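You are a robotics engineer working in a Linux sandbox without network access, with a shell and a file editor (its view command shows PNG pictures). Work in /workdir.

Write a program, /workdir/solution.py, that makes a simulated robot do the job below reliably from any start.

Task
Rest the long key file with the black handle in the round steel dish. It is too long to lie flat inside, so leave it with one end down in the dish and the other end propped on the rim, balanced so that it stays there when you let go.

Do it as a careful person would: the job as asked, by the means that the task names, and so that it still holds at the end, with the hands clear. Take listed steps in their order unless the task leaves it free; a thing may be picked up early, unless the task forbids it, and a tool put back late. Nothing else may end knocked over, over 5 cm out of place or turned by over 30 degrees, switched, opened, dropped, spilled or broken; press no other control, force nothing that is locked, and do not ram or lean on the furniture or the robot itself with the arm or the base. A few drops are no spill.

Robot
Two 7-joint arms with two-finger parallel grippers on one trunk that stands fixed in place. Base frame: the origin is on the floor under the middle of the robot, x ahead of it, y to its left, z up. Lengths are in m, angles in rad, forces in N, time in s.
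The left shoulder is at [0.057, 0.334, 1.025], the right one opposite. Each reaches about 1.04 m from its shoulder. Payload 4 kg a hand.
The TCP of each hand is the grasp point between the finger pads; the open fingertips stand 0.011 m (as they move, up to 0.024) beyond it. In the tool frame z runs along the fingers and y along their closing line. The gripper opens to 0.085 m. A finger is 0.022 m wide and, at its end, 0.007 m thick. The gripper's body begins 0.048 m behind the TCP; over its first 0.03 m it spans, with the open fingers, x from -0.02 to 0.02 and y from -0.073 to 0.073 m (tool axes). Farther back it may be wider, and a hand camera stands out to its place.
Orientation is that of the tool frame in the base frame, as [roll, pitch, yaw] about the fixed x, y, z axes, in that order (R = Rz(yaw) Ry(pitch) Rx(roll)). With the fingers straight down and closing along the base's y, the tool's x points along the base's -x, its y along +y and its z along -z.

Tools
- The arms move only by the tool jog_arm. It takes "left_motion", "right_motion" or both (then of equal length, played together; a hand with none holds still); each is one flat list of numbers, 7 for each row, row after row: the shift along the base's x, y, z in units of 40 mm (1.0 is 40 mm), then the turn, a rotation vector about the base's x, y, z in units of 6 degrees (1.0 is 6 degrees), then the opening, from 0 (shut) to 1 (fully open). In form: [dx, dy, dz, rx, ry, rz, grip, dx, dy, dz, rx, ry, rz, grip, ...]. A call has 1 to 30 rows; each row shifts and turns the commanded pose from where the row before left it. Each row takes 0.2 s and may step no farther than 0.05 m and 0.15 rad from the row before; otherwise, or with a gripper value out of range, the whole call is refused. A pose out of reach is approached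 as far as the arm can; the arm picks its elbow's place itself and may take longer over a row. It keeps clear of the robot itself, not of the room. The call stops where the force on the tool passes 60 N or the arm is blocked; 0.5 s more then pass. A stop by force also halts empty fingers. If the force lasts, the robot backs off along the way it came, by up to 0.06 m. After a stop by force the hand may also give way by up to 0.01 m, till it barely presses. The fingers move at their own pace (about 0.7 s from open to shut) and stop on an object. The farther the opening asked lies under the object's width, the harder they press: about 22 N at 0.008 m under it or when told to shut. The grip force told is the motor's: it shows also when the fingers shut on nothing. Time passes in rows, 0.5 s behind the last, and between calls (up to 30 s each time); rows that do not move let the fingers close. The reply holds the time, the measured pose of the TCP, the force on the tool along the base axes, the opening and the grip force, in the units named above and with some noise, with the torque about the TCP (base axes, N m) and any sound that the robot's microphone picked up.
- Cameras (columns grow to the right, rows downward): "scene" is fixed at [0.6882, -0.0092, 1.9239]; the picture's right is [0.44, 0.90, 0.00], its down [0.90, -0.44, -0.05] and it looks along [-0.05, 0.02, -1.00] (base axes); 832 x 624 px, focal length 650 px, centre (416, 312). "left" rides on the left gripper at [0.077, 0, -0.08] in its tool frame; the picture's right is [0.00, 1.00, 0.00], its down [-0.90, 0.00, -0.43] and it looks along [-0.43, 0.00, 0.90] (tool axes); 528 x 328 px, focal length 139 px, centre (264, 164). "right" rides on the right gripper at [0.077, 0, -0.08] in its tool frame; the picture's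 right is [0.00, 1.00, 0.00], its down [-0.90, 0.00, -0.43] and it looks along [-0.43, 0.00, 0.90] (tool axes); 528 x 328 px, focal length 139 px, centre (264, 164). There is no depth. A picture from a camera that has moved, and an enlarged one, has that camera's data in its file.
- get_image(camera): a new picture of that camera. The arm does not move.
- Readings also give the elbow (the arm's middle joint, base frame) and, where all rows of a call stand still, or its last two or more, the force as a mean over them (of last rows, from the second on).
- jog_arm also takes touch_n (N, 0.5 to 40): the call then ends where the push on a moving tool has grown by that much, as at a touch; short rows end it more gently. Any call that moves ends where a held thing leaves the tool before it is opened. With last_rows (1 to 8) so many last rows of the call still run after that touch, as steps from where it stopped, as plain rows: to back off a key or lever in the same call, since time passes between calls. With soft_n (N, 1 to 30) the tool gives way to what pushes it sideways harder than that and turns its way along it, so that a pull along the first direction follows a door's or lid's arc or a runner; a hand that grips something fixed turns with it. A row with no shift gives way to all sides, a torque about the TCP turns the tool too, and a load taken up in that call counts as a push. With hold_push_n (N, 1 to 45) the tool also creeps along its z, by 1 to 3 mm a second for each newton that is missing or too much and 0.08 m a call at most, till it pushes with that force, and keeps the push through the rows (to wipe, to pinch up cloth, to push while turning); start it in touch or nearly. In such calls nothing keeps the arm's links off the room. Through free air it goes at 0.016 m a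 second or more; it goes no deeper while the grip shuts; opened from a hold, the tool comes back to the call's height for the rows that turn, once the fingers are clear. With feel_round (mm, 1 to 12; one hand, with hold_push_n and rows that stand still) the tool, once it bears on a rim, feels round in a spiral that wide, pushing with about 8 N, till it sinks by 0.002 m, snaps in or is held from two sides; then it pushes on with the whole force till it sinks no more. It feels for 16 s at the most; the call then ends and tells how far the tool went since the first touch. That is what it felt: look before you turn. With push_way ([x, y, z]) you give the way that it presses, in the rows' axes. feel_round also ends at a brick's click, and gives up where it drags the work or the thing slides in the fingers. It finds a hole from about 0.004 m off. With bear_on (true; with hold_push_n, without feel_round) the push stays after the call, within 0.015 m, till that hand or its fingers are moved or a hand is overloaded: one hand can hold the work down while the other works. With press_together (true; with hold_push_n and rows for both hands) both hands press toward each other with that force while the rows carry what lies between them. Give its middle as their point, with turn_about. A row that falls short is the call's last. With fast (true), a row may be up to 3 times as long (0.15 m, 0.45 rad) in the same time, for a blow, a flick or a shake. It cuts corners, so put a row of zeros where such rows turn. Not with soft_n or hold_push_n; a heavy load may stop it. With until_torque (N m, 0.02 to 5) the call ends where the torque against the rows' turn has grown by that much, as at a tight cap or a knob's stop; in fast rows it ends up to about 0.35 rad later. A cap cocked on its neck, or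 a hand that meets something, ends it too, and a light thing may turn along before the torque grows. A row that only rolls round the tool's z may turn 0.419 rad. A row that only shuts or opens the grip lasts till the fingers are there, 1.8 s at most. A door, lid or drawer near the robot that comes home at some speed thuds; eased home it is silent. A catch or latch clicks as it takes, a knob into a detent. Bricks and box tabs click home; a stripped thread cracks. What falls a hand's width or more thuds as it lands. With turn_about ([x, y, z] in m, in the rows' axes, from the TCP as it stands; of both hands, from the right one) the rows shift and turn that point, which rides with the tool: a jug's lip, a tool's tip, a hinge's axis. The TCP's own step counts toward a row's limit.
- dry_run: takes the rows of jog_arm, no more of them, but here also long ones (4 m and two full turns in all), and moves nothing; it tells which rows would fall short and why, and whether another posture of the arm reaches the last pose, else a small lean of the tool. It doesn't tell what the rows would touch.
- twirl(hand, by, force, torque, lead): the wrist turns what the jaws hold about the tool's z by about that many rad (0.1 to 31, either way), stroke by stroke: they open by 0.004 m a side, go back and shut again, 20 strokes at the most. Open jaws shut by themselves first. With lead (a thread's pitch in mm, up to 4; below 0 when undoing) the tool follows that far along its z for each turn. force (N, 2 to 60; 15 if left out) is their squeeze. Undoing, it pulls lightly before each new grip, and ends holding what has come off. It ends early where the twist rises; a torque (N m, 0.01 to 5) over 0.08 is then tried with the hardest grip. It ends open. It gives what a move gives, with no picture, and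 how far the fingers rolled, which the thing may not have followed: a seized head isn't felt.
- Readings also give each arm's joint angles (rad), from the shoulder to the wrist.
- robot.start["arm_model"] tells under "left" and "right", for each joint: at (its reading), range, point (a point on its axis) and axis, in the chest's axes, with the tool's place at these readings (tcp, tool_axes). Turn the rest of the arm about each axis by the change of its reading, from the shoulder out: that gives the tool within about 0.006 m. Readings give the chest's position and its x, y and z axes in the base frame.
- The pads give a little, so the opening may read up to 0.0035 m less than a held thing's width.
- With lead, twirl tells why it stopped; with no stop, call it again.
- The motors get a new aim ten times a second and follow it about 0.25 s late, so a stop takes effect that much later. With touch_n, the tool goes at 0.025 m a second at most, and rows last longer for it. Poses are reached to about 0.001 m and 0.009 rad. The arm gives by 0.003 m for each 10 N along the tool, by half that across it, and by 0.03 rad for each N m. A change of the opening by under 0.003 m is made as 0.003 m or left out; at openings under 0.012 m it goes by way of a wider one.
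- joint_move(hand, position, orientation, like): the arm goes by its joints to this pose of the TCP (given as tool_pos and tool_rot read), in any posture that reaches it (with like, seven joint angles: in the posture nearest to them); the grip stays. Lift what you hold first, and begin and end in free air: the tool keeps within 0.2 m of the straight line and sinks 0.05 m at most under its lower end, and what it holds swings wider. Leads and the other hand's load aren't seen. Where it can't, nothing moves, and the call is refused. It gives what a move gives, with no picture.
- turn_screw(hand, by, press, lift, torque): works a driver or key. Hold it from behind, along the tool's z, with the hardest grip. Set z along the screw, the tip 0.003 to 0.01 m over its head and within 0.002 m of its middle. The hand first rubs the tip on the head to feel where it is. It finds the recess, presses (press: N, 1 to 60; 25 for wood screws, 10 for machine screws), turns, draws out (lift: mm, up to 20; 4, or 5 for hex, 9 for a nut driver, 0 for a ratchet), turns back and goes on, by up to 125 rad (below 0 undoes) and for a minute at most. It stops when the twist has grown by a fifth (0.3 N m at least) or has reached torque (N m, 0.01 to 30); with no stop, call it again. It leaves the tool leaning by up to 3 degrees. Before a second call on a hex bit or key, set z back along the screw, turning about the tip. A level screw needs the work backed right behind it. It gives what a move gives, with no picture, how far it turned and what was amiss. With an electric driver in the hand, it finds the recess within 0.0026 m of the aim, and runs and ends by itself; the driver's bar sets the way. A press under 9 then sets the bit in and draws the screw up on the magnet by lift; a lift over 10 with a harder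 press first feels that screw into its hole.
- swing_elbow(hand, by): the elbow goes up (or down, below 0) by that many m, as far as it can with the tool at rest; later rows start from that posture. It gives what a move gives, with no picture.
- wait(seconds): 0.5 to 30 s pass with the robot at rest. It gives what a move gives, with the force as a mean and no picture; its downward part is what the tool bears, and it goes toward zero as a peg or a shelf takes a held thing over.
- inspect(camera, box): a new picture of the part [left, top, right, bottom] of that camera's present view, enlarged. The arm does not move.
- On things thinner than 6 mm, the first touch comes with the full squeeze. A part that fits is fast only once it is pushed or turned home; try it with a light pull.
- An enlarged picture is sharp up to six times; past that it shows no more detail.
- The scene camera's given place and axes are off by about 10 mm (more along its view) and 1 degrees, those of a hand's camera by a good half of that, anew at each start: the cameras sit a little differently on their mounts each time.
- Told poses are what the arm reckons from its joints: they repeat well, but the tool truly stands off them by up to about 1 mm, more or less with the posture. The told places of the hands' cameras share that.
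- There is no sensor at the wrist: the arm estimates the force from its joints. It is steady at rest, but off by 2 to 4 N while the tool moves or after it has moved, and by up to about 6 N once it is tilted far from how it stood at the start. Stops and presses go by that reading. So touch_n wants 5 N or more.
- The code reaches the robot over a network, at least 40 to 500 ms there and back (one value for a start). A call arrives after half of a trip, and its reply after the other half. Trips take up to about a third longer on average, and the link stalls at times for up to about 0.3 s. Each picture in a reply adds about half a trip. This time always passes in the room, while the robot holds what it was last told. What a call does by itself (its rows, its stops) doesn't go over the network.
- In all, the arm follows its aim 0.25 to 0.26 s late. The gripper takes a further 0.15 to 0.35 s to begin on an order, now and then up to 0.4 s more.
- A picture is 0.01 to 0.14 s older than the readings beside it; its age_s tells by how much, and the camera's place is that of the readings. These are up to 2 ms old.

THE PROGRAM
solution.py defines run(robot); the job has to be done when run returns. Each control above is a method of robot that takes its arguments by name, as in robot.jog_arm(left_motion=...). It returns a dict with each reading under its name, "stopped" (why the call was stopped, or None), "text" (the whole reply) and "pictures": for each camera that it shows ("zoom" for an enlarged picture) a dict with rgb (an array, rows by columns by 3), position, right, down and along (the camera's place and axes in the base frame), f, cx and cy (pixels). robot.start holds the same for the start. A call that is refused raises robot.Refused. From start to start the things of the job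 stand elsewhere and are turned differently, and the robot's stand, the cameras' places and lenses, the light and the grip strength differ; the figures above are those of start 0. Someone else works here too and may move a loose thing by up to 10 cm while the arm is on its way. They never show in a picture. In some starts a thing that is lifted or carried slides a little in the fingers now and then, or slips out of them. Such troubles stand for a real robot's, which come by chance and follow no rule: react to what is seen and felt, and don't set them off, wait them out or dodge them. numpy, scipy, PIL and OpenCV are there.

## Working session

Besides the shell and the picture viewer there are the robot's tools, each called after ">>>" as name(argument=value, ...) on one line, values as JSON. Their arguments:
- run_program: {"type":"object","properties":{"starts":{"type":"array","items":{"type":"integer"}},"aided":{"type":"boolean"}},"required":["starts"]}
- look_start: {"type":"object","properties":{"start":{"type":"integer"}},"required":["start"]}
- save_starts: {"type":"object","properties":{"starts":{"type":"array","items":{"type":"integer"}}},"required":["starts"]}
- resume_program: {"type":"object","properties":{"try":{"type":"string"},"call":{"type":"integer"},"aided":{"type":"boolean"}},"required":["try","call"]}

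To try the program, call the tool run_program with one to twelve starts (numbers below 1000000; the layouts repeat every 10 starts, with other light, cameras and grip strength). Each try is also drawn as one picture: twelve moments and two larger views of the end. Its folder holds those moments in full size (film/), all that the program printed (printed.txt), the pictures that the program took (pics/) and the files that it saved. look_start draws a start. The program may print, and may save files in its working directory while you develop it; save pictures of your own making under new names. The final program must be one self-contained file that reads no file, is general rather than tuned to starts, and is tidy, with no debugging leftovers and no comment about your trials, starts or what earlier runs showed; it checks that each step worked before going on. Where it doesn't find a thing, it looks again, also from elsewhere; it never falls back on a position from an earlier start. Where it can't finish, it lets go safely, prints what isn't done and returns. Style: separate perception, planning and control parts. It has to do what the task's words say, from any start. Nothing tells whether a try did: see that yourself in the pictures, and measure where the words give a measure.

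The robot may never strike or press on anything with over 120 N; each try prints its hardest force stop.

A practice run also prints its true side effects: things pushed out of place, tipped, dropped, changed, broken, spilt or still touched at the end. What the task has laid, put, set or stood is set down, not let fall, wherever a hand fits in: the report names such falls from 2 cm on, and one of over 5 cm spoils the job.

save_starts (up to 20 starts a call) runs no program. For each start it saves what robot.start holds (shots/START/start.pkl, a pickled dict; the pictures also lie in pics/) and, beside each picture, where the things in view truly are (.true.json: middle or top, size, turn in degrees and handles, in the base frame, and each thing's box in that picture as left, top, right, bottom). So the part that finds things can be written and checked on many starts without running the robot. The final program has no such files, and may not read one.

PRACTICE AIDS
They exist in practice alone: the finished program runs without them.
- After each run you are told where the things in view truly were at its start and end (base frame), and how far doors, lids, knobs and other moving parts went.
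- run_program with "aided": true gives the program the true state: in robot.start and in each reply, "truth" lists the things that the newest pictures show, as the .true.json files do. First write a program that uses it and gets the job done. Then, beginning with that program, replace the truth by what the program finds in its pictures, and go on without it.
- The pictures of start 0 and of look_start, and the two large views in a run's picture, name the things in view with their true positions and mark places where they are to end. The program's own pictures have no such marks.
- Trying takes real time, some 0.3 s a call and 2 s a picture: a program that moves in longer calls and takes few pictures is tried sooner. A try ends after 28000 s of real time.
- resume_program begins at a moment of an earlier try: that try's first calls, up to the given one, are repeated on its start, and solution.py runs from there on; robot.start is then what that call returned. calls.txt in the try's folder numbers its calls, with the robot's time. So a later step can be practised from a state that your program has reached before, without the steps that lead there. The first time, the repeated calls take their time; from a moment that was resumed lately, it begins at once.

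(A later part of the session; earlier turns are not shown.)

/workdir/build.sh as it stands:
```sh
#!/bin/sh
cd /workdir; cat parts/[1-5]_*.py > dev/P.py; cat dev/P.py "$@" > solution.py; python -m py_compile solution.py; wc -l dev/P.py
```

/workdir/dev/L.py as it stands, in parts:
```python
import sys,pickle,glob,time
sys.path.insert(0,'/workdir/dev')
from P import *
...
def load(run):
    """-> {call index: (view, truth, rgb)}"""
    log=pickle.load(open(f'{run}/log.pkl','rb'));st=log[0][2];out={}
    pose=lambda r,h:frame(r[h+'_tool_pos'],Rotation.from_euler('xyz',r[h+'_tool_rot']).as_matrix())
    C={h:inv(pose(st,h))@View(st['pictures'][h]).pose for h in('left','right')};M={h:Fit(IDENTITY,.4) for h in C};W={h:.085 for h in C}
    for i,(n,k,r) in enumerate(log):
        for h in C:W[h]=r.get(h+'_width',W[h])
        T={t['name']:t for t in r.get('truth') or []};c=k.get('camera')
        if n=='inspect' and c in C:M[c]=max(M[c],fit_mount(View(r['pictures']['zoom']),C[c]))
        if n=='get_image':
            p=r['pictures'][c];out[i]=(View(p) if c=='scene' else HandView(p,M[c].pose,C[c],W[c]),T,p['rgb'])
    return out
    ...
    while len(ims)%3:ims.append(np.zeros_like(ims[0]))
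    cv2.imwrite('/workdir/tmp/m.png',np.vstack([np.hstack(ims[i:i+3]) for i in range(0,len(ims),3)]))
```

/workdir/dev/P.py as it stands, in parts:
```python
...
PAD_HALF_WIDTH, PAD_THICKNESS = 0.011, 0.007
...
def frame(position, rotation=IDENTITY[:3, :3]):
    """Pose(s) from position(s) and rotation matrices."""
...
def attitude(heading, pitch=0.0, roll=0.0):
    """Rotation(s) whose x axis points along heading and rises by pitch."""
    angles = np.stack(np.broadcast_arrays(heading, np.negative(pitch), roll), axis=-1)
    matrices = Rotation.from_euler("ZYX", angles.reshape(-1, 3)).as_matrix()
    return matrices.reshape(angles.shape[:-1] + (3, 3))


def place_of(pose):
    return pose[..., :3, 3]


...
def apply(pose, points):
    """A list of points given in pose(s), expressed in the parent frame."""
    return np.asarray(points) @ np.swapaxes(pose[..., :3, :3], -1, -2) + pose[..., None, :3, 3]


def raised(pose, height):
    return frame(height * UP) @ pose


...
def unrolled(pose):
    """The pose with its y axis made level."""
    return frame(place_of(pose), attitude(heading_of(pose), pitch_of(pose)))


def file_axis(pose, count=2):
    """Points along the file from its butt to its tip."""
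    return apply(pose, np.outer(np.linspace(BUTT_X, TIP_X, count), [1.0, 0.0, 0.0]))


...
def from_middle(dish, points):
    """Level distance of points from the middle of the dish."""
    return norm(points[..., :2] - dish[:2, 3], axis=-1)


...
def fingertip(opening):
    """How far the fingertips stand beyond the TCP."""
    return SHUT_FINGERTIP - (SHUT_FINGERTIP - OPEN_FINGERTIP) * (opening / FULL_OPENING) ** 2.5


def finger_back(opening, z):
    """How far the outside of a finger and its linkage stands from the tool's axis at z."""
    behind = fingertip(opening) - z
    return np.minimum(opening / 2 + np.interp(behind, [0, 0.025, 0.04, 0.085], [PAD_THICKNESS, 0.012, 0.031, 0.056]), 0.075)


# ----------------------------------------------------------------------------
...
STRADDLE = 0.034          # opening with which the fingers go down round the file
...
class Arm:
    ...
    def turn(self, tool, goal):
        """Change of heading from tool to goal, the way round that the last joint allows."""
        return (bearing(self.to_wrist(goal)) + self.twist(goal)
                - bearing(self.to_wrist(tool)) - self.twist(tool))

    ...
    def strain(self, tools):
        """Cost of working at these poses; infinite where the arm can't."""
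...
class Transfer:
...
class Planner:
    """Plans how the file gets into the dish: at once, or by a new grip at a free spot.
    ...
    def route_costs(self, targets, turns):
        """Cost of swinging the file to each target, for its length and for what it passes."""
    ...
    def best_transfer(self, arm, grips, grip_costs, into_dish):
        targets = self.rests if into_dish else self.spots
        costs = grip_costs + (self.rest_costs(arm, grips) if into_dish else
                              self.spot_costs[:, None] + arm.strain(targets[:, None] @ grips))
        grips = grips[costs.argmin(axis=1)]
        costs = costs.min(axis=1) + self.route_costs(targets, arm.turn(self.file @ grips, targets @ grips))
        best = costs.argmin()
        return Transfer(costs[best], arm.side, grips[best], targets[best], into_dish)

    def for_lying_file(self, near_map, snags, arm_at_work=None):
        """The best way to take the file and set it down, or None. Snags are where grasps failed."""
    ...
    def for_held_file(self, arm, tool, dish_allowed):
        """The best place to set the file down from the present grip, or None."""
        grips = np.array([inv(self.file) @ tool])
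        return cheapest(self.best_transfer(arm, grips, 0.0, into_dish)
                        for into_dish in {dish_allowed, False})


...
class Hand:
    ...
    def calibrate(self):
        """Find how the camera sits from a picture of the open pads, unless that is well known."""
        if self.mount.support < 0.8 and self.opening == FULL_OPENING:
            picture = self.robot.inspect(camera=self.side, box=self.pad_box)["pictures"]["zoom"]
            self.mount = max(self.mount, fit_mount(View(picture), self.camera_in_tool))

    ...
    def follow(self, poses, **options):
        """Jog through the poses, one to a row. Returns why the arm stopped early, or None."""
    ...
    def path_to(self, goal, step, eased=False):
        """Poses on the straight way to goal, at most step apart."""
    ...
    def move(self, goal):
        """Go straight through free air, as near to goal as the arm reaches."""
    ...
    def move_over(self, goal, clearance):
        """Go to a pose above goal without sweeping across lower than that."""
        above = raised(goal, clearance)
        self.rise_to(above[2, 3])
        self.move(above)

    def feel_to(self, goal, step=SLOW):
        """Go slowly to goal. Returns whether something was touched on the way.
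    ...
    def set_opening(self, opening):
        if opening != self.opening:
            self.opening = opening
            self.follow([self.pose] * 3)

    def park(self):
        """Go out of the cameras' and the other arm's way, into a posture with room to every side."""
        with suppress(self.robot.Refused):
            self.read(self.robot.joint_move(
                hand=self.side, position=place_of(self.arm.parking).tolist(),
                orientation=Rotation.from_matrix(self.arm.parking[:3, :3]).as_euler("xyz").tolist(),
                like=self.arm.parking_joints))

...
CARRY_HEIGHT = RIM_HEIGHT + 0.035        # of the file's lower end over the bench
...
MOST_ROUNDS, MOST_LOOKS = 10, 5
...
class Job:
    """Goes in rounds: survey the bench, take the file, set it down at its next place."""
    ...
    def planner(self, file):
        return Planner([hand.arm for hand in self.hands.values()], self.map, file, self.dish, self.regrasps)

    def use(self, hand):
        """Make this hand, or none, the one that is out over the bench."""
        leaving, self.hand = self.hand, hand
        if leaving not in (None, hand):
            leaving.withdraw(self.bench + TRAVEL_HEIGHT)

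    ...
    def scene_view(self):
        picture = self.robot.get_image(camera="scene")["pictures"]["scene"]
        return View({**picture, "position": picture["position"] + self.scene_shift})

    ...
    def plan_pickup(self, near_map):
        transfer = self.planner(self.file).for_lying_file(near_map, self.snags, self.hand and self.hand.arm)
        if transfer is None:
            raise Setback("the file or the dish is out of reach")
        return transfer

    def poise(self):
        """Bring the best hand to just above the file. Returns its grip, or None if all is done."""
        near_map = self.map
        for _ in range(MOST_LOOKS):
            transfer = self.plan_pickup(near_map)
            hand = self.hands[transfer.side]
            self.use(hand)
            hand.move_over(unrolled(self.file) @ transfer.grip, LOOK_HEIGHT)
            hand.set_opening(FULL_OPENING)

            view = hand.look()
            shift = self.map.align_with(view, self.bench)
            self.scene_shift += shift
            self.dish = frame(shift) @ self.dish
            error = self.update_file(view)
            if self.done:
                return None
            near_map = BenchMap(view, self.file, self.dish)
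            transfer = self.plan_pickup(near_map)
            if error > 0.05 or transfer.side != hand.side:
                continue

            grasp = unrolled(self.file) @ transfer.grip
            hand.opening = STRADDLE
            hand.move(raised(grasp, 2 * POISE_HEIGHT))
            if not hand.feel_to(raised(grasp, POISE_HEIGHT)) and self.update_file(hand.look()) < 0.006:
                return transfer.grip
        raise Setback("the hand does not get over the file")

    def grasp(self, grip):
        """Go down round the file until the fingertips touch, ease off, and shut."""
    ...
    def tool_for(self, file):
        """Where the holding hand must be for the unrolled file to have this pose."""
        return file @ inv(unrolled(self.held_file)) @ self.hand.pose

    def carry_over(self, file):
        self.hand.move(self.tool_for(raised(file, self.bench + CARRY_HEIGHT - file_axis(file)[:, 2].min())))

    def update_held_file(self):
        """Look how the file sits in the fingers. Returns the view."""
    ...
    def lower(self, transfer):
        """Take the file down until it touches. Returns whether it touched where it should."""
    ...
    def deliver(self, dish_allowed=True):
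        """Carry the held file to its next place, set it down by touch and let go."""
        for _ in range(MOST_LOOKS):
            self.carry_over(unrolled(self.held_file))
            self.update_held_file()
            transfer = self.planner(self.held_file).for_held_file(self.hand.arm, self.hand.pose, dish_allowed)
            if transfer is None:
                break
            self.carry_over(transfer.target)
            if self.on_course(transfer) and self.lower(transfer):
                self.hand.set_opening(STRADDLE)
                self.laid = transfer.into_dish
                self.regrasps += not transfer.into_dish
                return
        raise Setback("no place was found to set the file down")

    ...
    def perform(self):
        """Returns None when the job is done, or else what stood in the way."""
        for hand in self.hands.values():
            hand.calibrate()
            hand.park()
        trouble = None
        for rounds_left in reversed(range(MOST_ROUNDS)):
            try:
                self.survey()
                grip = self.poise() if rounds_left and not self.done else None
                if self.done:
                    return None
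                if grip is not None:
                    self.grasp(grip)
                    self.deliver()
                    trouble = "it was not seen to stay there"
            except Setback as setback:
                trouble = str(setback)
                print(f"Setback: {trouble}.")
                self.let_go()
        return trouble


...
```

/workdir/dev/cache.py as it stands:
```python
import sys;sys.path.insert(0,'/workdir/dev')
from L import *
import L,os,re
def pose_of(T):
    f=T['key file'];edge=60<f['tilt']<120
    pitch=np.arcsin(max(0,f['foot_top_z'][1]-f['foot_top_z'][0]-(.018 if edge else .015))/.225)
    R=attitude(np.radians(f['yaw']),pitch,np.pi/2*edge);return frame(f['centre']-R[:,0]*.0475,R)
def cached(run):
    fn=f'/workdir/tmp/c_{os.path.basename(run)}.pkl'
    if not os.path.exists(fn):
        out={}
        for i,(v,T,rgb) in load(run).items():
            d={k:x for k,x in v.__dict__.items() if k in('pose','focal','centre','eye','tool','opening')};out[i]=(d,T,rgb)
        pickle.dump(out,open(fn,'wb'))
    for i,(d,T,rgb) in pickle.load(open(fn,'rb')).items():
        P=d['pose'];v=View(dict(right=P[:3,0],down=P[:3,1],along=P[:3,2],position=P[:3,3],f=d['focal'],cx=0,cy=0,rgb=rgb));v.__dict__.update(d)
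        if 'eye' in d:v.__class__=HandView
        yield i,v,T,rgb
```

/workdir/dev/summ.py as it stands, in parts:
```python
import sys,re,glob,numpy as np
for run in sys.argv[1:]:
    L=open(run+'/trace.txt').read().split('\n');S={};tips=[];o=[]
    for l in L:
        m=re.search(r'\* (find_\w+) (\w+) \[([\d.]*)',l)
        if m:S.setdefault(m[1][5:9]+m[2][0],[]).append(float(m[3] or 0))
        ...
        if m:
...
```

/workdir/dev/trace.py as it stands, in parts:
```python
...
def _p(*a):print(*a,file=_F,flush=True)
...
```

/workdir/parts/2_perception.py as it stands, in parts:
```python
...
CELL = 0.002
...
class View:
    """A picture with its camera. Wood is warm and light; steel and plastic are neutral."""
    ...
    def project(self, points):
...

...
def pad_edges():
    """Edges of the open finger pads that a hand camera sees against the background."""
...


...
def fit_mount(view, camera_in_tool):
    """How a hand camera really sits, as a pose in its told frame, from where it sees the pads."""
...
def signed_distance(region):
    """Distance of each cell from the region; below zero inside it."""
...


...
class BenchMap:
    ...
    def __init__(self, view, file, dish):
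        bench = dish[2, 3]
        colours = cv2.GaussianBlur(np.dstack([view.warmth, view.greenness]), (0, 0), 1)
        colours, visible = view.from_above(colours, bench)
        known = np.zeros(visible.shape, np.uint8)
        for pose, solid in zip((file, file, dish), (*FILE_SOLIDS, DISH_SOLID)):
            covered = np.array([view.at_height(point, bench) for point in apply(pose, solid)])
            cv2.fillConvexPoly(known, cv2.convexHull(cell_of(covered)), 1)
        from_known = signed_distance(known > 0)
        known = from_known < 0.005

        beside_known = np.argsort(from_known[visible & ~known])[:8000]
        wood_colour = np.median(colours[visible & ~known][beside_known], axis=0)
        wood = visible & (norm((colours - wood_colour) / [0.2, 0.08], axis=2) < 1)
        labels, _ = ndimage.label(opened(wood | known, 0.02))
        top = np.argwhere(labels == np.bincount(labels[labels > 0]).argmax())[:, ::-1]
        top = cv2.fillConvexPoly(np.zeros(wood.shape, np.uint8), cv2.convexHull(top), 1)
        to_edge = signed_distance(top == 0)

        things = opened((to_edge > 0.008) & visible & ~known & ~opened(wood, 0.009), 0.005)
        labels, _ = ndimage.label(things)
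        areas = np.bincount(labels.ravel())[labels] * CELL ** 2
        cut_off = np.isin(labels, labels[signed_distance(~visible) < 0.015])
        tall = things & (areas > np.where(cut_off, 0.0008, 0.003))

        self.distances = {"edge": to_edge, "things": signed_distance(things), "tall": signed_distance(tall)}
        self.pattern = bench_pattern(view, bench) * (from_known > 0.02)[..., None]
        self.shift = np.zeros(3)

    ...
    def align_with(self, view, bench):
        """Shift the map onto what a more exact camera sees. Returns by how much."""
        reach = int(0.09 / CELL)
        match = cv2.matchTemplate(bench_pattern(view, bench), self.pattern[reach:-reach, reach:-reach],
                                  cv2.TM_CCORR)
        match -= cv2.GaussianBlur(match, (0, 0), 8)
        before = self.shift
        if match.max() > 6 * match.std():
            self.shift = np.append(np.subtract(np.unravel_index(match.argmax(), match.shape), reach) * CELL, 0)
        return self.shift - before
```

>>> run_program(starts=[2001,3112,4223,5334,6445,7556,8667,9778,10889,11990,123457,654324])

```text
start 2001: the program ran to its end; ended at 72 s after 31 calls; force stops 0; side effects: none; picture: runs/015_start2001/film.png
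truly, at the start (base frame, m): key file middle [0.624, 0.425, 0.857], turned 103.0 degrees; steel parts dish middle [0.739, 0.002, 0.871], turned 5.0 degrees
truly, at the end (base frame, m): key file middle [0.79, 0.008, 0.89], turned 7.0 degrees; steel parts dish middle [0.739, 0.002, 0.871], turned 5.0 degrees
truly, parts that move: main bench cells drawer slides from 0 (shut) to 320 (open) mm: 0 at the start, 0 to 0 on the way, 0 at the end; tweezers arm turns from 0 (shut) to 3 (open) degrees: -0 at the start, -0 to -0 on the way, -0 at the end; main bench car blanks drawer slides from 0 (shut) to 320 (open) mm: 0 at the start, 0 to 0 on the way, 0 at the end; main bench picks drawer slides from 0 (shut) to 320 (open) mm: 0 at the start, 0 to 0 on the way, 0 at the end
Done: the file rests with its handle in the dish and its blade on the rim.

start 3112: the program ran to its end; ended at 75 s after 31 calls; force stops 0; side effects: none; picture: runs/015_start3112/film.png
truly, at the start (base frame, m): key file middle [0.661, 0.112, 0.857], turned 6.0 degrees; steel parts dish middle [0.705, -0.307, 0.871], turned 49.0 degrees
truly, at the end (base frame, m): key file middle [0.756, -0.301, 0.89], turned 8.0 degrees; steel parts dish middle [0.705, -0.307, 0.871], turned 49.0 degrees
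truly, parts that move: main bench cells drawer slides from 0 (shut) to 320 (open) mm: 0 at the start, 0 to 0 on the way, 0 at the end; main bench picks drawer slides from 0 (shut) to 320 (open) mm: 0 at the start, 0 to 0 on the way, 0 at the end; ignition plug turns from 0 (shut) to 90 (open) degrees: 0 at the start, 0 to 0 on the way, 0 at the end
Done: the file rests with its handle in the dish and its blade on the rim.

start 4223: the program ran to its end; ended at 88 s after 31 calls; force stops 0; side effects: none; picture: runs/015_start4223/film.png
truly, at the start (base frame, m): key file middle [0.63, 0.253, 0.857], turned 107.0 degrees; steel parts dish middle [0.672, -0.127, 0.871], turned 110.0 degrees; plug follower middle [0.688, 0.03, 0.856], turned -84.0 degrees; door key middle [0.698, 0.169, 0.851], turned -90.0 degrees; tension wrench middle [0.755, 0.042, 0.853], turned -94.0 degrees; door key middle [0.738, 0.278, 0.851], turned -98.0 degrees
truly, at the end (base frame, m): key file middle [0.722, -0.141, 0.89], turned -15.0 degrees; steel parts dish middle [0.672, -0.127, 0.871], turned 110.0 degrees
truly, parts that move: main bench cells drawer slides from 0 (shut) to 320 (open) mm: 0 at the start, 0 to 0 on the way, 0 at the end; rekeyable cylinder plug turns from 0 (shut) to 90 (open) degrees: 0 at the start, 0 to 0 on the way, 0 at the end; rekey set button slides from 0 (shut) to 3 (open) mm: -0 at the start, -0 to -0 on the way, -0 at the end; main bench picks drawer slides from 0 (shut) to 320 (open) mm: 0 at the start, 0 to 0 on the way, 0 at the end; practice cylinder plug turns from 0 (shut) to 90 (open) degrees: 0 at the start, 0 to 0 on the way, 0 at the end
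Done: the file rests with its handle in the dish and its blade on the rim.

start 5334: the program ran to its end; ended at 127 s after 55 calls; force stops 0; side effects: none; picture: runs/015_start5334/film.png
truly, at the start (base frame, m): key file middle [0.651, 0.282, 0.857], turned -156.0 degrees; steel parts dish middle [0.76, -0.211, 0.871], turned -2.0 degrees
truly, at the end (base frame, m): key file middle [0.787, -0.166, 0.89], turned 60.0 degrees; steel parts dish middle [0.76, -0.211, 0.871], turned -2.0 degrees
truly, parts that move: main bench cells drawer slides from 0 (shut) to 320 (open) mm: 0 at the start, 0 to 0 on the way, 0 at the end; tweezers arm turns from 0 (shut) to 3 (open) degrees: -0 at the start, -0 to -0 on the way, -0 at the end; rekeyable cylinder plug turns from 0 (shut) to 90 (open) degrees: 0 at the start, 0 to 0 on the way, 0 at the end; main bench picks drawer slides from 0 (shut) to 320 (open) mm: 0 at the start, 0 to 0 on the way, 0 at the end; practice cylinder plug turns from 0 (shut) to 90 (open) degrees: 0 at the start, 0 to 0 on the way, 0 at the end
Done: the file rests with its handle in the dish and its blade on the rim.

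start 6445: the program ran to its end; ended at 82 s after 32 calls; force stops 0; side effects: none; picture: runs/015_start6445/film.png
truly, at the start (base frame, m): key file middle [0.712, 0.287, 0.857], turned 38.0 degrees; steel parts dish middle [0.708, -0.33, 0.871], turned -167.0 degrees
truly, at the end (base frame, m): key file middle [0.749, -0.3, 0.89], turned 37.0 degrees; steel parts dish middle [0.708, -0.33, 0.871], turned -167.0 degrees
truly, parts that move: main bench cells drawer slides from 0 (shut) to 320 (open) mm: 0 at the start, 0 to 0 on the way, 0 at the end; main bench picks drawer slides from 0 (shut) to 320 (open) mm: 0 at the start, 0 to 0 on the way, 0 at the end
Done: the file rests with its handle in the dish and its blade on the rim.

start 7556: the program ran to its end; ended at 82 s after 33 calls; force stops 0; side effects: none; picture: runs/015_start7556/film.png
truly, at the start (base frame, m): key file middle [0.668, 0.021, 0.857], turned -69.0 degrees; steel parts dish middle [0.631, -0.349, 0.871], turned 152.0 degrees
truly, at the end (base frame, m): key file middle [0.672, -0.379, 0.89], turned -37.0 degrees; steel parts dish middle [0.631, -0.349, 0.871], turned 152.0 degrees
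truly, parts that move: main bench cells drawer slides from 0 (shut) to 320 (open) mm: 0 at the start, 0 to 0 on the way, 0 at the end; main bench picks drawer slides from 0 (shut) to 320 (open) mm: 0 at the start, 0 to 0 on the way, 0 at the end
Done: the file rests with its handle in the dish and its blade on the rim.

start 8667: the program ran to its end; ended at 137 s after 56 calls; force stops 0; side effects: none; picture: runs/015_start8667/film.png
truly, at the start (base frame, m): key file middle [0.748, 0.219, 0.857], turned 178.0 degrees; steel parts dish middle [0.85, -0.178, 0.871], turned -130.0 degrees
truly, at the end (base frame, m): key file middle [0.89, -0.147, 0.89], turned 37.0 degrees; steel parts dish middle [0.85, -0.178, 0.871], turned -130.0 degrees
truly, parts that move: main bench cells drawer slides from 0 (shut) to 320 (open) mm: 0 at the start, 0 to 0 on the way, 0 at the end; practice cylinder plug turns from 0 (shut) to 90 (open) degrees: 0 at the start, 0 to 0 on the way, 0 at the end; tweezers arm turns from 0 (shut) to 3 (open) degrees: -0 at the start, -0 to -0 on the way, -0 at the end; main bench picks drawer slides from 0 (shut) to 320 (open) mm: 0 at the start, 0 to 0 on the way, 0 at the end; ignition plug turns from 0 (shut) to 90 (open) degrees: 0 at the start, 0 to 0 on the way, 0 at the end
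Done: the file rests with its handle in the dish and its blade on the rim.

start 9778: the program ran to its end; ended at 80 s after 31 calls; force stops 0; side effects: none; picture: runs/015_start9778/film.png
truly, at the start (base frame, m): key file middle [0.559, 0.116, 0.857], turned 102.0 degrees; steel parts dish middle [0.776, -0.148, 0.871], turned 26.0 degrees
truly, at the end (base frame, m): key file middle [0.807, -0.107, 0.89], turned 52.0 degrees; steel parts dish middle [0.776, -0.148, 0.871], turned 26.0 degrees
truly, parts that move: main bench picks drawer slides from 0 (shut) to 320 (open) mm: 0 at the start, 0 to 0 on the way, 0 at the end; main bench cells drawer slides from 0 (shut) to 320 (open) mm: 0 at the start, 0 to 0 on the way, 0 at the end; practice cylinder plug turns from 0 (shut) to 90 (open) degrees: 0 at the start, 0 to 0 on the way, 0 at the end; ignition plug turns from 0 (shut) to 90 (open) degrees: 0 at the start, 0 to 0 on the way, 0 at the end
Done: the file rests with its handle in the dish and its blade on the rim.

start 10889: the program ran to its end; ended at 74 s after 32 calls; force stops 0; side effects: none; picture: runs/015_start10889/film.png
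truly, at the start (base frame, m): key file middle [0.723, 0.174, 0.857], turned 42.0 degrees; steel parts dish middle [0.691, -0.142, 0.871], turned -62.0 degrees
truly, at the end (base frame, m): key file middle [0.742, -0.142, 0.89], turned 0.0 degrees; steel parts dish middle [0.691, -0.142, 0.871], turned -62.0 degrees
truly, parts that move: main bench cells drawer slides from 0 (shut) to 320 (open) mm: 0 at the start, 0 to 0 on the way, 0 at the end; main bench picks drawer slides from 0 (shut) to 320 (open) mm: 0 at the start, 0 to 0 on the way, 0 at the end
Done: the file rests with its handle in the dish and its blade on the rim.

start 11990: the program ran to its end; ended at 125 s after 57 calls; force stops 0; side effects: none; picture: runs/015_start11990/film.png
truly, at the start (base frame, m): key file middle [0.735, 0.3, 0.857], turned 92.0 degrees; steel parts dish middle [0.846, -0.142, 0.871], turned -50.0 degrees
truly, at the end (base frame, m): key file middle [0.886, -0.111, 0.89], turned 38.0 degrees; steel parts dish middle [0.846, -0.142, 0.871], turned -50.0 degrees
truly, parts that move: main bench cells drawer slides from 0 (shut) to 320 (open) mm: 0 at the start, 0 to 0 on the way, 0 at the end; rekeyable cylinder plug turns from 0 (shut) to 90 (open) degrees: 0 at the start, 0 to 0 on the way, 0 at the end; rekey set button slides from 0 (shut) to 3 (open) mm: -0 at the start, -0 to -0 on the way, -0 at the end; practice cylinder plug turns from 0 (shut) to 90 (open) degrees: 0 at the start, 0 to 0 on the way, 0 at the end; main bench picks drawer slides from 0 (shut) to 320 (open) mm: 0 at the start, 0 to 0 on the way, 0 at the end; ignition plug turns from 0 (shut) to 90 (open) degrees: 0 at the start, 0 to 0 on the way, 0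 at the end
Done: the file rests with its handle in the dish and its blade on the rim.

start 123457: the program ran to its end; ended at 136 s after 57 calls; force stops 0; side effects: none; picture: runs/015_start123457/film.png
truly, at the start (base frame, m): key file middle [0.748, 0.219, 0.857], turned 178.0 degrees; steel parts dish middle [0.85, -0.178, 0.871], turned -130.0 degrees
truly, at the end (base frame, m): key file middle [0.886, -0.142, 0.89], turned 45.0 degrees; steel parts dish middle [0.85, -0.178, 0.871], turned -130.0 degrees
truly, parts that move: main bench cells drawer slides from 0 (shut) to 320 (open) mm: 0 at the start, 0 to 0 on the way, 0 at the end; practice cylinder plug turns from 0 (shut) to 90 (open) degrees: 0 at the start, 0 to 0 on the way, 0 at the end; main bench picks drawer slides from 0 (shut) to 320 (open) mm: 0 at the start, 0 to 0 on the way, 0 at the end; tweezers arm turns from 0 (shut) to 3 (open) degrees: -0 at the start, -0 to -0 on the way, -0 at the end; ignition plug turns from 0 (shut) to 90 (open) degrees: 0 at the start, 0 to 0 on the way, 0 at the end
Done: the file rests with its handle in the dish and its blade on the rim.

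start 654324: the program ran to its end; ended at 144 s after 57 calls; force stops 0; side effects: none; picture: runs/015_start654324/film.png
truly, at the start (base frame, m): key file middle [0.652, 0.282, 0.857], turned -156.0 degrees; steel parts dish middle [0.76, -0.211, 0.871], turned -2.0 degrees
truly, at the end (base frame, m): key file middle [0.78, -0.165, 0.89], turned 67.0 degrees; steel parts dish middle [0.76, -0.211, 0.871], turned -2.0 degrees
truly, parts that move: main bench cells drawer slides from 0 (shut) to 320 (open) mm: 0 at the start, 0 to 0 on the way, 0 at the end; tweezers arm turns from 0 (shut) to 3 (open) degrees: -0 at the start, -0 to -0 on the way, -0 at the end; main bench car blanks drawer slides from 0 (shut) to 320 (open) mm: 0 at the start, 0 to 0 on the way, 0 at the end; main bench picks drawer slides from 0 (shut) to 320 (open) mm: 0 at the start, 0 to 0 on the way, 0 at the end
Done: the file rests with its handle in the dish and its blade on the rim.
```

```bash
cd /workdir && python dev/summ.py runs/015* | cut -d' ' -f1-7 | tr '\n' ';' | sed 's/start//g; s/[a-zA-Z]*=//g'; echo; cat dev/t_far.py | head -12; python - <<'E'
import sys;sys.path.insert(0,'dev')
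from cache import *
for k in range(10):
    run=f'runs/010_start1{k}';log=pickle.load(open(run+'/log.pkl','rb'));T={}
    for n,_,r in log:
        for t in r.get('truth') or []:T.setdefault(t['name'],t)
    dr=T['main bench picks drawer'];B=frame([*dr['centre'][:2],0],attitude(np.radians(dr.get('yaw',0))))
    loc=lambda p:(apply(inv(B),[p])[0,:2]*100).round()
    f,d=T['key file'],T['steel parts dish'];c=log[0][2]['pictures']['scene']
    print(k,'drawer',np.round(dr['centre'][:2],2).tolist(),dr.get('yaw'),'robot',loc([0,0,0]),'file',loc(f['centre']),f['yaw']-dr.get('yaw',0),'dish',loc(d['centre']),'cam',np.round(c['position'],2).tolist(),np.round(c['along'],2).tolist(),round(c['f']))
E
```

```text
10889 0.54 0.95 0.97 0.98 0.88 0.72;11990 0.95 0.99 0.96 0.92 0.77 0.76;123457 0.95 0.89 0.97 0.86 0.81 0.77;2001 0.96 0.95 0.93 0.98 0.83 0.76;3112 0.94 0.99 0.92 0.95 0.84 0.72;4223 0.94 0.98 0.94 0.97 0.86 0.8;5334 0.95 0.97 0.93 0.91 0.8 0.77;6445 0.86 0.91 0.95 0.97 0.83 0.8;654324 0.94 0.95 0.95 0.92 0.85 0.75;7556 0.96 0.85 0.94 0.97 0.85 0.62;8667 0.82 0.98 0.97 0.87 0.78 0.7;9778 0.96 0.98 0.95 0.97 0.8 0.67;
from L import *
exec(open('dev/t_plan.py').read().split('ims=[]')[0].split('linewidth=170)')[1])
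np.set_printoptions(precision=3)
for s,dishes in((37,[(.925,-.217),(.95,-.18),(.94,-.12),(.93,-.24)]),(0,[(.89,-.06),(.885,-.15),(.88,-.2),(.85,-.05)]),(1,[(.84,-.03),(.8,.08)])):
    d=pickle.load(open(f'shots/{s}/start.pkl','rb'))
    v=View(d['pictures']['scene']);D=find_dish(v,.85);F=find_file(v,D);F=frame(v.at_height(place_of(F),.8575),F[:3,:3])
    m=BenchMap(v,F,D);A={h:Arm(d,h) for h in('left','right')}
    for xy in dishes:
        D=frame([*xy,.85]);f=F
        for k in range(4):
            t0=time.time();t=Planner(list(A.values()),m,f,D,k).for_lying_file(m);print(s,xy,desc(t,A[t.side] if t else None,f),round(time.time()-t0,1))
            if t is None or t.into_dish:break
0 drawer [0.68, -0.16] None robot [-68.  16.] file [ 6. 46.] 92.0 dish [17.  1.] cam [0.97, 0.27, 1.96] [-0.41, -0.1, -0.91] 683
1 drawer [0.73, -0.11] None robot [-73.  11.] file [-10.  53.] 103.0 dish [ 1. 11.] cam [0.7, 0.29, 1.94] [-0.2, -0.02, -0.98] 795
2 drawer [0.73, -0.16] None robot [-73.  16.] file [-7. 27.] 6.0 dish [ -2. -15.] cam [0.86, -0.08, 1.81] [-0.33, -0.07, -0.94] 829
3 drawer [0.68, -0.16] None robot [-68.  16.] file [-5. 41.] 107.0 dish [-1.  3.] cam [0.71, 0.04, 1.84] [-0.17, 0.02, -0.99] 857
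4 drawer [0.73, -0.16] None robot [-73.  16.] file [-8. 44.] -156.0 dish [ 3. -5.] cam [0.69, 0.09, 1.89] [-0.09, -0.08, -0.99] 765
5 drawer [0.78, -0.16] None robot [-78.  16.] file [-7. 44.] 38.0 dish [ -7. -17.] cam [0.72, 0.01, 2.02] [-0.19, 0.03, -0.98] 674
6 drawer [0.73, -0.16] None robot [-73.  16.] file [-6. 18.] -69.0 dish [-10. -19.] cam [0.51, 0.04, 1.82] [0.02, -0.22, -0.98] 682
7 drawer [0.73, -0.16] None robot [-73.  16.] file [ 2. 38.] 178.0 dish [12. -2.] cam [0.95, 0.1, 1.84] [-0.37, -0.16, -0.92] 654
8 drawer [0.68, -0.16] None robot [-68.  16.] file [-12.  27.] 102.0 dish [10.  1.] cam [0.88, -0.06, 1.82] [-0.33, 0.02, -0.94] 713
9 drawer [0.78, -0.16] None robot [-78.  16.] file [-5. 33.] 42.0 dish [-9.  1.] cam [0.73, -0.08, 1.8] [-0.18, 0.04, -0.98] 849
```

```bash
cd /workdir && for r in runs/015_start10889 runs/013_start104 runs/013_start105 runs/012_start35 runs/014_start37 runs/014_start45; do echo $r $(grep -h 'mount' $r/trace.txt) $(grep -o 'plan [lr]' $r/trace.txt | uniq); done; cat > dev/t_mount.py <<'E'
import sys;sys.path.insert(0,'/workdir/dev')
from L import *
ims=[]
for run in sys.argv[1:]:
    log=pickle.load(open(f'{run}/log.pkl','rb'));st=log[0][2]
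    pose=lambda r,h:frame(r[h+'_tool_pos'],Rotation.from_euler('xyz',r[h+'_tool_rot']).as_matrix())
    C={h:inv(pose(st,h))@View(st['pictures'][h]).pose for h in('left','right')}
    for i,(n,k,r) in enumerate(log):
        if n=='inspect':
            h=k['camera'];v=View(r['pictures']['zoom']);f=fit_mount(v,C[h])
            if f.support<.8:
                im=np.clip(r['pictures']['zoom']['rgb'][:,:,::-1]*1.6,0,255).astype(np.uint8).copy();w=View(r['pictures']['zoom'],f.pose);tool=v.pose@inv(C[h])
                for line in pad_edges():cv2.polylines(im,[np.rint(w.project(apply(tool,line))).astype(np.int32)],False,(0,255,0),1)
                cv2.putText(im,f'{run[-5:]} {h} {f.support:.2f}',(5,20),0,.6,(0,255,255),2);ims.append(cv2.resize(im,(480,300)))
while len(ims)%3:ims.append(ims[0]*0)
cv2.imwrite('/workdir/tmp/m.png',np.vstack([np.hstack(ims[i:i+3]) for i in range(0,len(ims),3)]))
E
python dev/t_mount.py runs/015_start10889 runs/013_start10[45] runs/012_start35 runs/014_start{37,45}
```

```text
runs/015_start10889 __pycache__ build.sh dev parts pics runs shots solution.py start0 tmp mount 0.69 [ 1.7 -2.7 5.8] __pycache__ build.sh dev parts pics runs shots solution.py start0 tmp mount 0.95 [5.5 0.4 4. ] __pycache__ build.sh dev parts pics runs shots solution.py start0 tmp mount 0.54 [ 1.4 -4.9 3. ] plan l
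runs/013_start104 __pycache__ build.sh dev parts pics runs shots solution.py start0 tmp mount 0.7 [-3.9 -3.3 -4.2] __pycache__ build.sh dev parts pics runs shots solution.py start0 tmp mount 0.97 [-1. -2.1 -0.4] __pycache__ build.sh dev parts pics runs shots solution.py start0 tmp mount 0.95 [-3.8 -3.3 -3.9] plan l plan r
runs/013_start105 __pycache__ build.sh dev parts pics runs shots solution.py start0 tmp mount 0.74 [0.2 1. 5.3] __pycache__ build.sh dev parts pics runs shots solution.py start0 tmp mount 0.94 [1.2 0.2 2.7] plan r
runs/012_start35 __pycache__ build.sh dev parts pics runs shots solution.py start0 tmp mount 0.72 [-5.7 6. -2.1] __pycache__ build.sh dev parts pics runs shots solution.py start0 tmp mount 0.96 [ 2. 0.1 -17.8] plan r
runs/014_start37 __pycache__ build.sh dev parts pics runs shots solution.py start0 tmp mount 0.74 [-7.1 -0.6 -4.9] __pycache__ build.sh dev parts pics runs shots solution.py start0 tmp mount 0.97 [ 0.4 -2.1 -4.6] __pycache__ build.sh dev parts pics runs shots solution.py start0 tmp mount 0.97 [-7.9 -1.1 -4.6] plan l plan r
runs/014_start45 __pycache__ build.sh dev parts pics runs shots solution.py start0 tmp mount 0.76 [ 2.7 -1.5 -5.7] __pycache__ build.sh dev parts pics runs shots solution.py start0 tmp mount 0.95 [ 2.2 5. -3. ] __pycache__ build.sh dev parts pics runs shots solution.py start0 tmp mount 0.96 [ 2.6 -1.5 -5.6] plan l
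```

View /workdir/tmp/m.png

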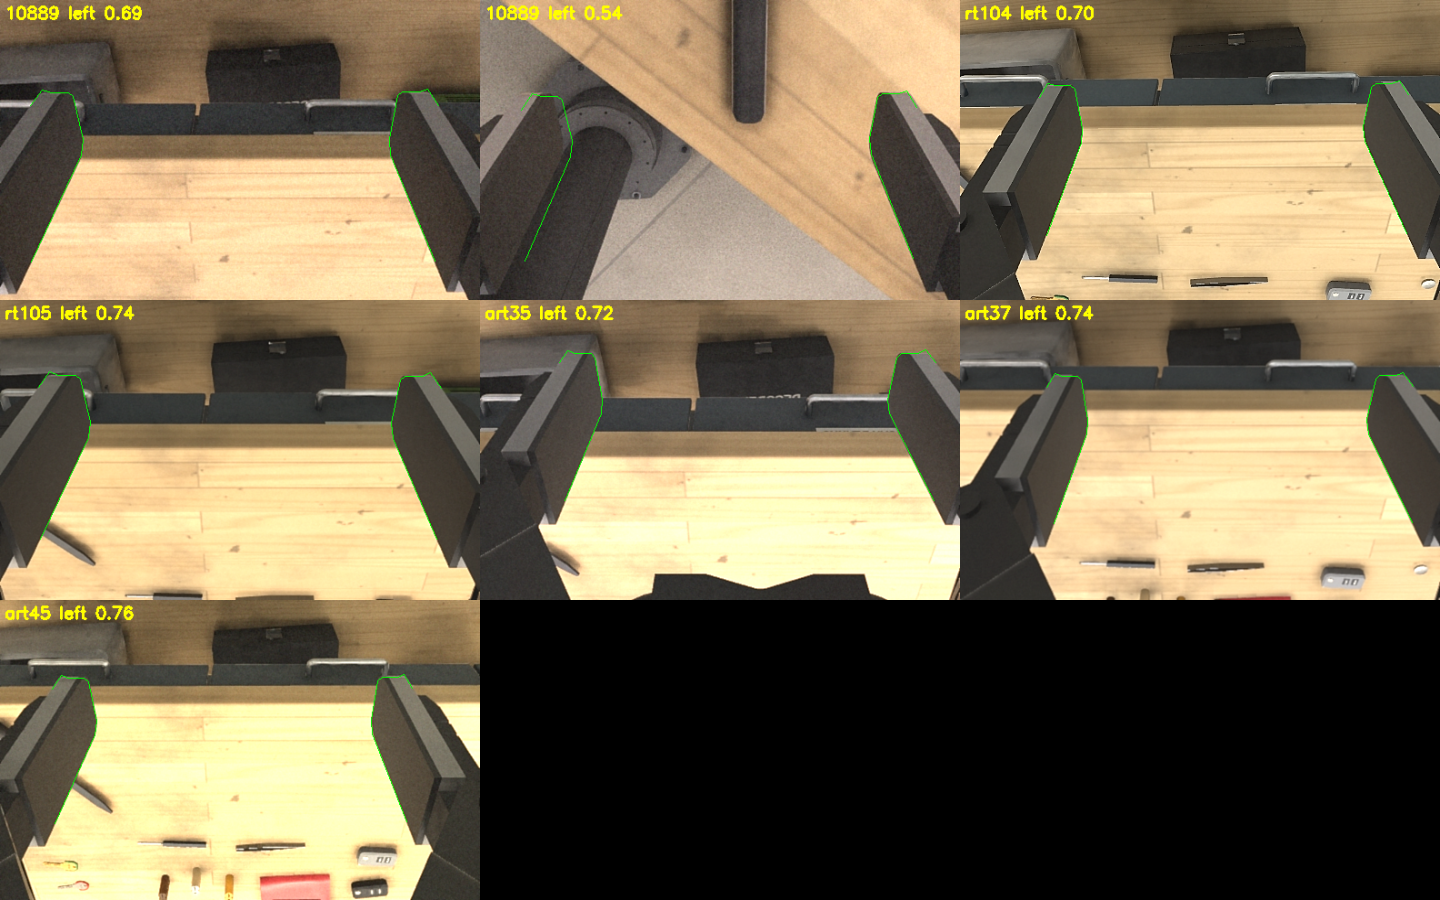

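```bash
cd /workdir && python - <<'E'
import sys;sys.path.insert(0,'dev');from sub import sub
sub(5,'''            hand.park()
        trouble''','''            hand.park()
            hand.calibrate()
        trouble''',
'''        return Planner([hand.arm for hand in self.hands.values()], self.map, file, self.dish, self.regrasps)
''','''        arms = [hand.arm for hand in self.hands.values()]
        return Planner(arms, self.map, file, self.dish, self.regrasps)
''',
'''        transfer = self.planner(self.file).for_lying_file(near_map, self.snags, self.hand and self.hand.arm)
''','''        arm_at_work = None if self.hand is None else self.hand.arm
        transfer = self.planner(self.file).for_lying_file(near_map, self.snags, arm_at_work)
''',
'''        self.hand.move(self.tool_for(raised(file, self.bench + CARRY_HEIGHT - file_axis(file)[:, 2].min())))
''','''        lift = self.bench + CARRY_HEIGHT - file_axis(file)[:, 2].min()
        self.hand.move(self.tool_for(raised(file, lift)))
''',
'''        for _ in range(MOST_LOOKS):
            self.carry_over(unrolled''','''        hand = self.hand
        for _ in range(MOST_LOOKS):
            self.carry_over(unrolled''',
'for_held_file(self.hand.arm, self.hand.pose,','for_held_file(hand.arm, hand.pose,',
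'                self.hand.set_opening(STRADDLE)','                hand.set_opening(STRADDLE)')
sub(1,'''    behind = fingertip(opening) - z
    return np.minimum(opening / 2 + np.interp(behind, [0, 0.025, 0.04, 0.085], [PAD_THICKNESS, 0.012, 0.031, 0.056]), 0.075)
''','''    behind = fingertip(opening) - z
    thickness = np.interp(behind, [0, 0.025, 0.04, 0.085], [PAD_THICKNESS, 0.012, 0.031, 0.056])
    return np.minimum(opening / 2 + thickness, 0.075)
''')
sub(2,'''"edge": to_edge, "things": signed_distance(things), "tall": signed_distance(tall)}''','''"edge": to_edge, "things": signed_distance(things),
                          "tall": signed_distance(tall)}''',
'''            self.shift = np.append(np.subtract(np.unravel_index(match.argmax(), match.shape), reach) * CELL, 0)
''','''            cells = np.subtract(np.unravel_index(match.argmax(), match.shape), reach)
            self.shift = np.append(cells * CELL, 0)
''')
sub(3,'''        costs = costs.min(axis=1) + self.route_costs(targets, arm.turn(self.file @ grips, targets @ grips))
''','''        turns = arm.turn(self.file @ grips, targets @ grips)
        costs = costs.min(axis=1) + self.route_costs(targets, turns)
''')
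E
cat > dev/inject4.py <<'E'


# ---- staged new layouts (development only) ----
def _run(robot):
    rng=np.random.default_rng(int(robot.start['pictures']['scene']['rgb'][:9].sum()));job=Job(robot);N=4
    for k in range(N):
        trouble=job.perform();job.use(None);f,d=_T['key file'],_T['steel parts dish']
        _p('* STAGED RESULT',trouble,round(float(norm(np.subtract(f['centre'],d['centre'])[:2])),3),f['centre'][2],'\n* STAGED @')
        if k==N-1 or trouble:break
        job.laid=False;job.grasp(job.poise());h=job.hand;job.carry_over(unrolled(job.held_file));job.update_held_file();D=job.map.distance
        for n in range(20000):
            if n%300==0:a=rng.uniform(-np.pi,np.pi)
            tg=frame([rng.uniform(.5,.85),rng.uniform(-.05,.5),.8575],attitude(a));ln=file_axis(tg,12)
            if D('edge',ln).min()>.02 and D('edge',ln[:5]).min()>.04 and D('things',ln).min()>.016 and from_middle(job.dish,ln).min()>.2 and h.arm.strain(job.tool_for(tg))<1.2:break
        job.carry_over(tg);job.lower(Transfer(0,h.side,None,tg,False));h.set_opening(STRADDLE);job.use(None)
        c=place_of(job.dish);h=job.hands['right'];G=frame([0,0,.02],attitude(0,.3,np.pi))@frame([0,0,-.024])
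        for n in range(3000):
            e=np.array([rng.uniform(.58,.9),rng.uniform(-.42,.08),c[2]]);ln=np.linspace(c,e,12)
            if norm(e-c)>.06 and D('edge',e)>.09 and D('things',ln[3:]).min()>.088 and norm(file_axis(tg,9)-e,axis=1).min()>.14 and h.arm.strain(frame(e+.05*(e-c)/norm(e-c))@G)<1:
                job.use(h);h.opening=0.;h.move_over(frame(c)@G,.08);h.feel_to(frame(c)@G);u=(e-c)/norm(e-c)
                h.follow(h.path_to(frame(e+.053*u)@G,.006));h.move(frame(e)@G);job.use(None);break
        job.scene_view();_p('* STAGED',_T['key file']['centre'][:2],_T['key file']['yaw'],_T['steel parts dish']['centre'][:2])
        hands=job.hands;job=Job(robot);job.hands=hands
E
./build.sh dev/trace.py dev/inject4.py
```

```text
1173 dev/P.py
```

>>> run_program(starts=[50,51,52,53,44,55,56,57,58,59], aided=true)

```text
start 50: the program ran to its end; ended at 527 s after 236 calls; force stops 0; side effects: bench dish was pushed out of place; picture: runs/016_start50/film.png
truly, at the start (base frame, m): key file middle [0.735, 0.3, 0.857], turned 92.0 degrees; steel parts dish middle [0.846, -0.142, 0.871], turned -50.0 degrees; main bench picks drawer middle [0.677, -0.156, 0.74], slid to 0.0 (shut 0.0, open 0.32)
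truly, at the end (base frame, m): key file middle [0.633, -0.213, 0.89], turned -30.0 degrees; steel parts dish middle [0.589, -0.188, 0.871], turned -57.0 degrees
truly, parts that move: main bench picks drawer slides from 0 (shut) to 320 (open) mm: 0 at the start, 0 to 0 on the way, 0 at the end; main bench cells drawer slides from 0 (shut) to 320 (open) mm: 0 at the start, 0 to 0 on the way, 0 at the end; rekeyable cylinder plug turns from 0 (shut) to 90 (open) degrees: 0 at the start, 0 to 0 on the way, 0 at the end; rekey set button slides from 0 (shut) to 3 (open) mm: -0 at the start, -0 to -0 on the way, -0 at the end; practice cylinder plug turns from 0 (shut) to 90 (open) degrees: 0 at the start, 0 to 0 on the way, 0 at the end; ignition plug turns from 0 (shut) to 90 (open) degrees: 0 at the start, 0 to 0 on the way, 0 at the end

start 51: the program ran to its end; ended at 494 s after 204 calls; force stops 0; side effects: bench dish was pushed out of place; picture: runs/016_start51/film.png
truly, at the start (base frame, m): key file middle [0.624, 0.425, 0.857], turned 103.0 degrees; steel parts dish middle [0.739, 0.002, 0.871], turned 5.0 degrees; pin punch middle [0.83, 0.491, 0.854], turned -93.0 degrees; main bench cells drawer middle [0.727, 0.332, 0.74], slid to 0.0 (shut 0.0, open 0.32)
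truly, at the end (base frame, m): key file middle [0.699, -0.146, 0.89], turned 8.0 degrees; steel parts dish middle [0.649, -0.151, 0.871], turned 4.0 degrees
truly, parts that move: main bench cells drawer slides from 0 (shut) to 320 (open) mm: 0 at the start, 0 to 0 on the way, 0 at the end; tweezers arm turns from 0 (shut) to 3 (open) degrees: -0 at the start, -0 to -0 on the way, -0 at the end; main bench car blanks drawer slides from 0 (shut) to 320 (open) mm: 0 at the start, 0 to 0 on the way, 0 at the end; main bench picks drawer slides from 0 (shut) to 320 (open) mm: 0 at the start, 0 to 0 on the way, 0 at the end; ignition plug turns from 0 (shut) to 90 (open) degrees: 0 at the start, 0 to 0 on the way, 0 at the end

start 52: the program ran to its end; ended at 462 s after 219 calls; force stops 0; side effects: bench dish was pushed out of place; picture: runs/016_start52/film.png
truly, at the start (base frame, m): key file middle [0.661, 0.113, 0.857], turned 6.0 degrees; steel parts dish middle [0.705, -0.307, 0.871], turned 49.0 degrees
truly, at the end (base frame, m): key file middle [0.764, -0.16, 0.89], turned 67.0 degrees; steel parts dish middle [0.745, -0.207, 0.871], turned 47.0 degrees
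truly, parts that move: main bench cells drawer slides from 0 (shut) to 320 (open) mm: 0 at the start, 0 to 0 on the way, 0 at the end; main bench picks drawer slides from 0 (shut) to 320 (open) mm: 0 at the start, 0 to 0 on the way, 0 at the end

start 53: the program ran to its end; ended at 450 s after 206 calls; force stops 0; side effects: bench dish was pushed out of place; picture: runs/016_start53/film.png
truly, at the start (base frame, m): key file middle [0.63, 0.253, 0.857], turned 107.0 degrees; steel parts dish middle [0.672, -0.127, 0.871], turned 110.0 degrees; door key middle [0.698, 0.169, 0.851], turned -90.0 degrees
truly, at the end (base frame, m): key file middle [0.712, -0.319, 0.89], turned -59.0 degrees; steel parts dish middle [0.688, -0.276, 0.871], turned 111.0 degrees
truly, parts that move: main bench cells drawer slides from 0 (shut) to 320 (open) mm: 0 at the start, 0 to 0 on the way, 0 at the end; main bench picks drawer slides from 0 (shut) to 320 (open) mm: 0 at the start, 0 to 0 on the way, 0 at the end

start 44: the program ran to its end; ended at 559 s after 239 calls; force stops 0; side effects: bench dish was pushed out of place; picture: runs/016_start44/film.png
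truly, at the start (base frame, m): key file middle [0.652, 0.282, 0.857], turned -156.0 degrees; steel parts dish middle [0.76, -0.211, 0.871], turned -2.0 degrees
truly, at the end (base frame, m): key file middle [0.742, -0.079, 0.89], turned 83.0 degrees; steel parts dish middle [0.736, -0.129, 0.871], turned 30.0 degrees
truly, parts that move: main bench cells drawer slides from 0 (shut) to 320 (open) mm: 0 at the start, 0 to 0 on the way, 0 at the end; main bench car blanks drawer slides from 0 (shut) to 320 (open) mm: 0 at the start, 0 to 0 on the way, 0 at the end; main bench picks drawer slides from 0 (shut) to 320 (open) mm: 0 at the start, 0 to 0 on the way, 0 at the end; ignition plug turns from 0 (shut) to 90 (open) degrees: 0 at the start, 0 to 0 on the way, 0 at the end

start 55: the program ran to its end; ended at 486 s after 208 calls; force stops 0; side effects: bench dish was pushed out of place; picture: runs/016_start55/film.png
truly, at the start (base frame, m): key file middle [0.712, 0.287, 0.857], turned 38.0 degrees; steel parts dish middle [0.708, -0.33, 0.871], turned -167.0 degrees
truly, at the end (base frame, m): key file middle [0.77, -0.154, 0.89], turned 75.0 degrees; steel parts dish middle [0.757, -0.202, 0.871], turned -158.0 degrees
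truly, parts that move: main bench cells drawer slides from 0 (shut) to 320 (open) mm: 0 at the start, 0 to 0 on the way, 0 at the end; main bench picks drawer slides from 0 (shut) to 320 (open) mm: 0 at the start, 0 to 0 on the way, 0 at the end; tweezers arm turns from 0 (shut) to 3 (open) degrees: -0 at the start, -0 to -0 on the way, -0 at the end

start 56: the program ran to its end; ended at 504 s after 206 calls; force stops 0; side effects: bench dish was pushed out of place; picture: runs/016_start56/film.png
truly, at the start (base frame, m): key file middle [0.668, 0.022, 0.857], turned -69.0 degrees; steel parts dish middle [0.631, -0.349, 0.871], turned 152.0 degrees
truly, at the end (base frame, m): key file middle [0.762, -0.357, 0.891], turned -52.0 degrees; steel parts dish middle [0.729, -0.314, 0.871], turned 157.0 degrees
truly, parts that move: main bench cells drawer slides from 0 (shut) to 320 (open) mm: 0 at the start, 0 to 0 on the way, 0 at the end; main bench picks drawer slides from 0 (shut) to 320 (open) mm: 0 at the start, 0 to 0 on the way, 0 at the end

start 57: the program ran to its end; ended at 534 s after 233 calls; force stops 0; side effects: bench dish was pushed out of place; picture: runs/016_start57/film.png
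truly, at the start (base frame, m): key file middle [0.748, 0.219, 0.857], turned 178.0 degrees; steel parts dish middle [0.85, -0.178, 0.871], turned -130.0 degrees
truly, at the end (base frame, m): key file middle [0.679, -0.14, 0.89], turned 90.0 degrees; steel parts dish middle [0.679, -0.192, 0.871], turned -139.0 degrees
truly, parts that move: main bench cells drawer slides from 0 (shut) to 320 (open) mm: 0 at the start, 0 to 0 on the way, 0 at the end; main bench picks drawer slides from 0 (shut) to 320 (open) mm: 0 at the start, 0 to 0 on the way, 0 at the end; tweezers arm turns from 0 (shut) to 3 (open) degrees: -0 at the start, -0 to -0 on the way, -0 at the end; ignition plug turns from 0 (shut) to 90 (open) degrees: 0 at the start, 0 to 0 on the way, 0 at the end

start 58: the program ran to its end; ended at 458 s after 209 calls; force stops 0; side effects: bench dish was pushed out of place; picture: runs/016_start58/film.png
truly, at the start (base frame, m): key file middle [0.559, 0.116, 0.857], turned 102.0 degrees; steel parts dish middle [0.776, -0.148, 0.871], turned 26.0 degrees
truly, at the end (base frame, m): key file middle [0.61, -0.179, 0.89], turned 83.0 degrees; steel parts dish middle [0.603, -0.229, 0.871], turned 27.0 degrees
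truly, parts that move: main bench picks drawer slides from 0 (shut) to 320 (open) mm: 0 at the start, 0 to 0 on the way, 0 at the end; main bench cells drawer slides from 0 (shut) to 320 (open) mm: 0 at the start, 0 to 0 on the way, 0 at the end; ignition plug turns from 0 (shut) to 90 (open) degrees: 0 at the start, 0 to 0 on the way, 0 at the end

start 59: the program ran to its end; ended at 510 s after 202 calls; force stops 0; side effects: file on the floor; bench dish was pushed out of place; picture: runs/016_start59/film.png
truly, at the start (base frame, m): key file middle [0.723, 0.174, 0.857], turned 42.0 degrees; steel parts dish middle [0.691, -0.142, 0.871], turned -62.0 degrees
truly, at the end (base frame, m): key file middle [0.481, 0.16, 0.009], turned 63.0 degrees; steel parts dish middle [0.705, -0.292, 0.871], turned -61.0 degrees
truly, parts that move: main bench cells drawer slides from 0 (shut) to 320 (open) mm: 0 at the start, 0 to 0 on the way, 0 at the end; main bench picks drawer slides from 0 (shut) to 320 (open) mm: 0 at the start, 0 to 0 on the way, 0 at the end; tweezers arm turns from 0 (shut) to 3 (open) degrees: -0 at the start, -0 to -0 on the way, -0 at the end; main bench car blanks drawer slides from 0 (shut) to 320 (open) mm: 0 at the start, 0 to 0 on the way, 0 at the end
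Setback: the file or the dish is out of reach.
Setback: the file or the dish is out of reach.
Setback: the file or the dish is out of reach.
Setback: the file or the dish is out of reach.
Setback: the file or the dish is out of reach.
Setback: the file or the dish is out of reach.
Setback: the file or the dish is out of reach.
Setback: the file or the dish is out of reach.
Setback: the file or the dish is out of reach.
```

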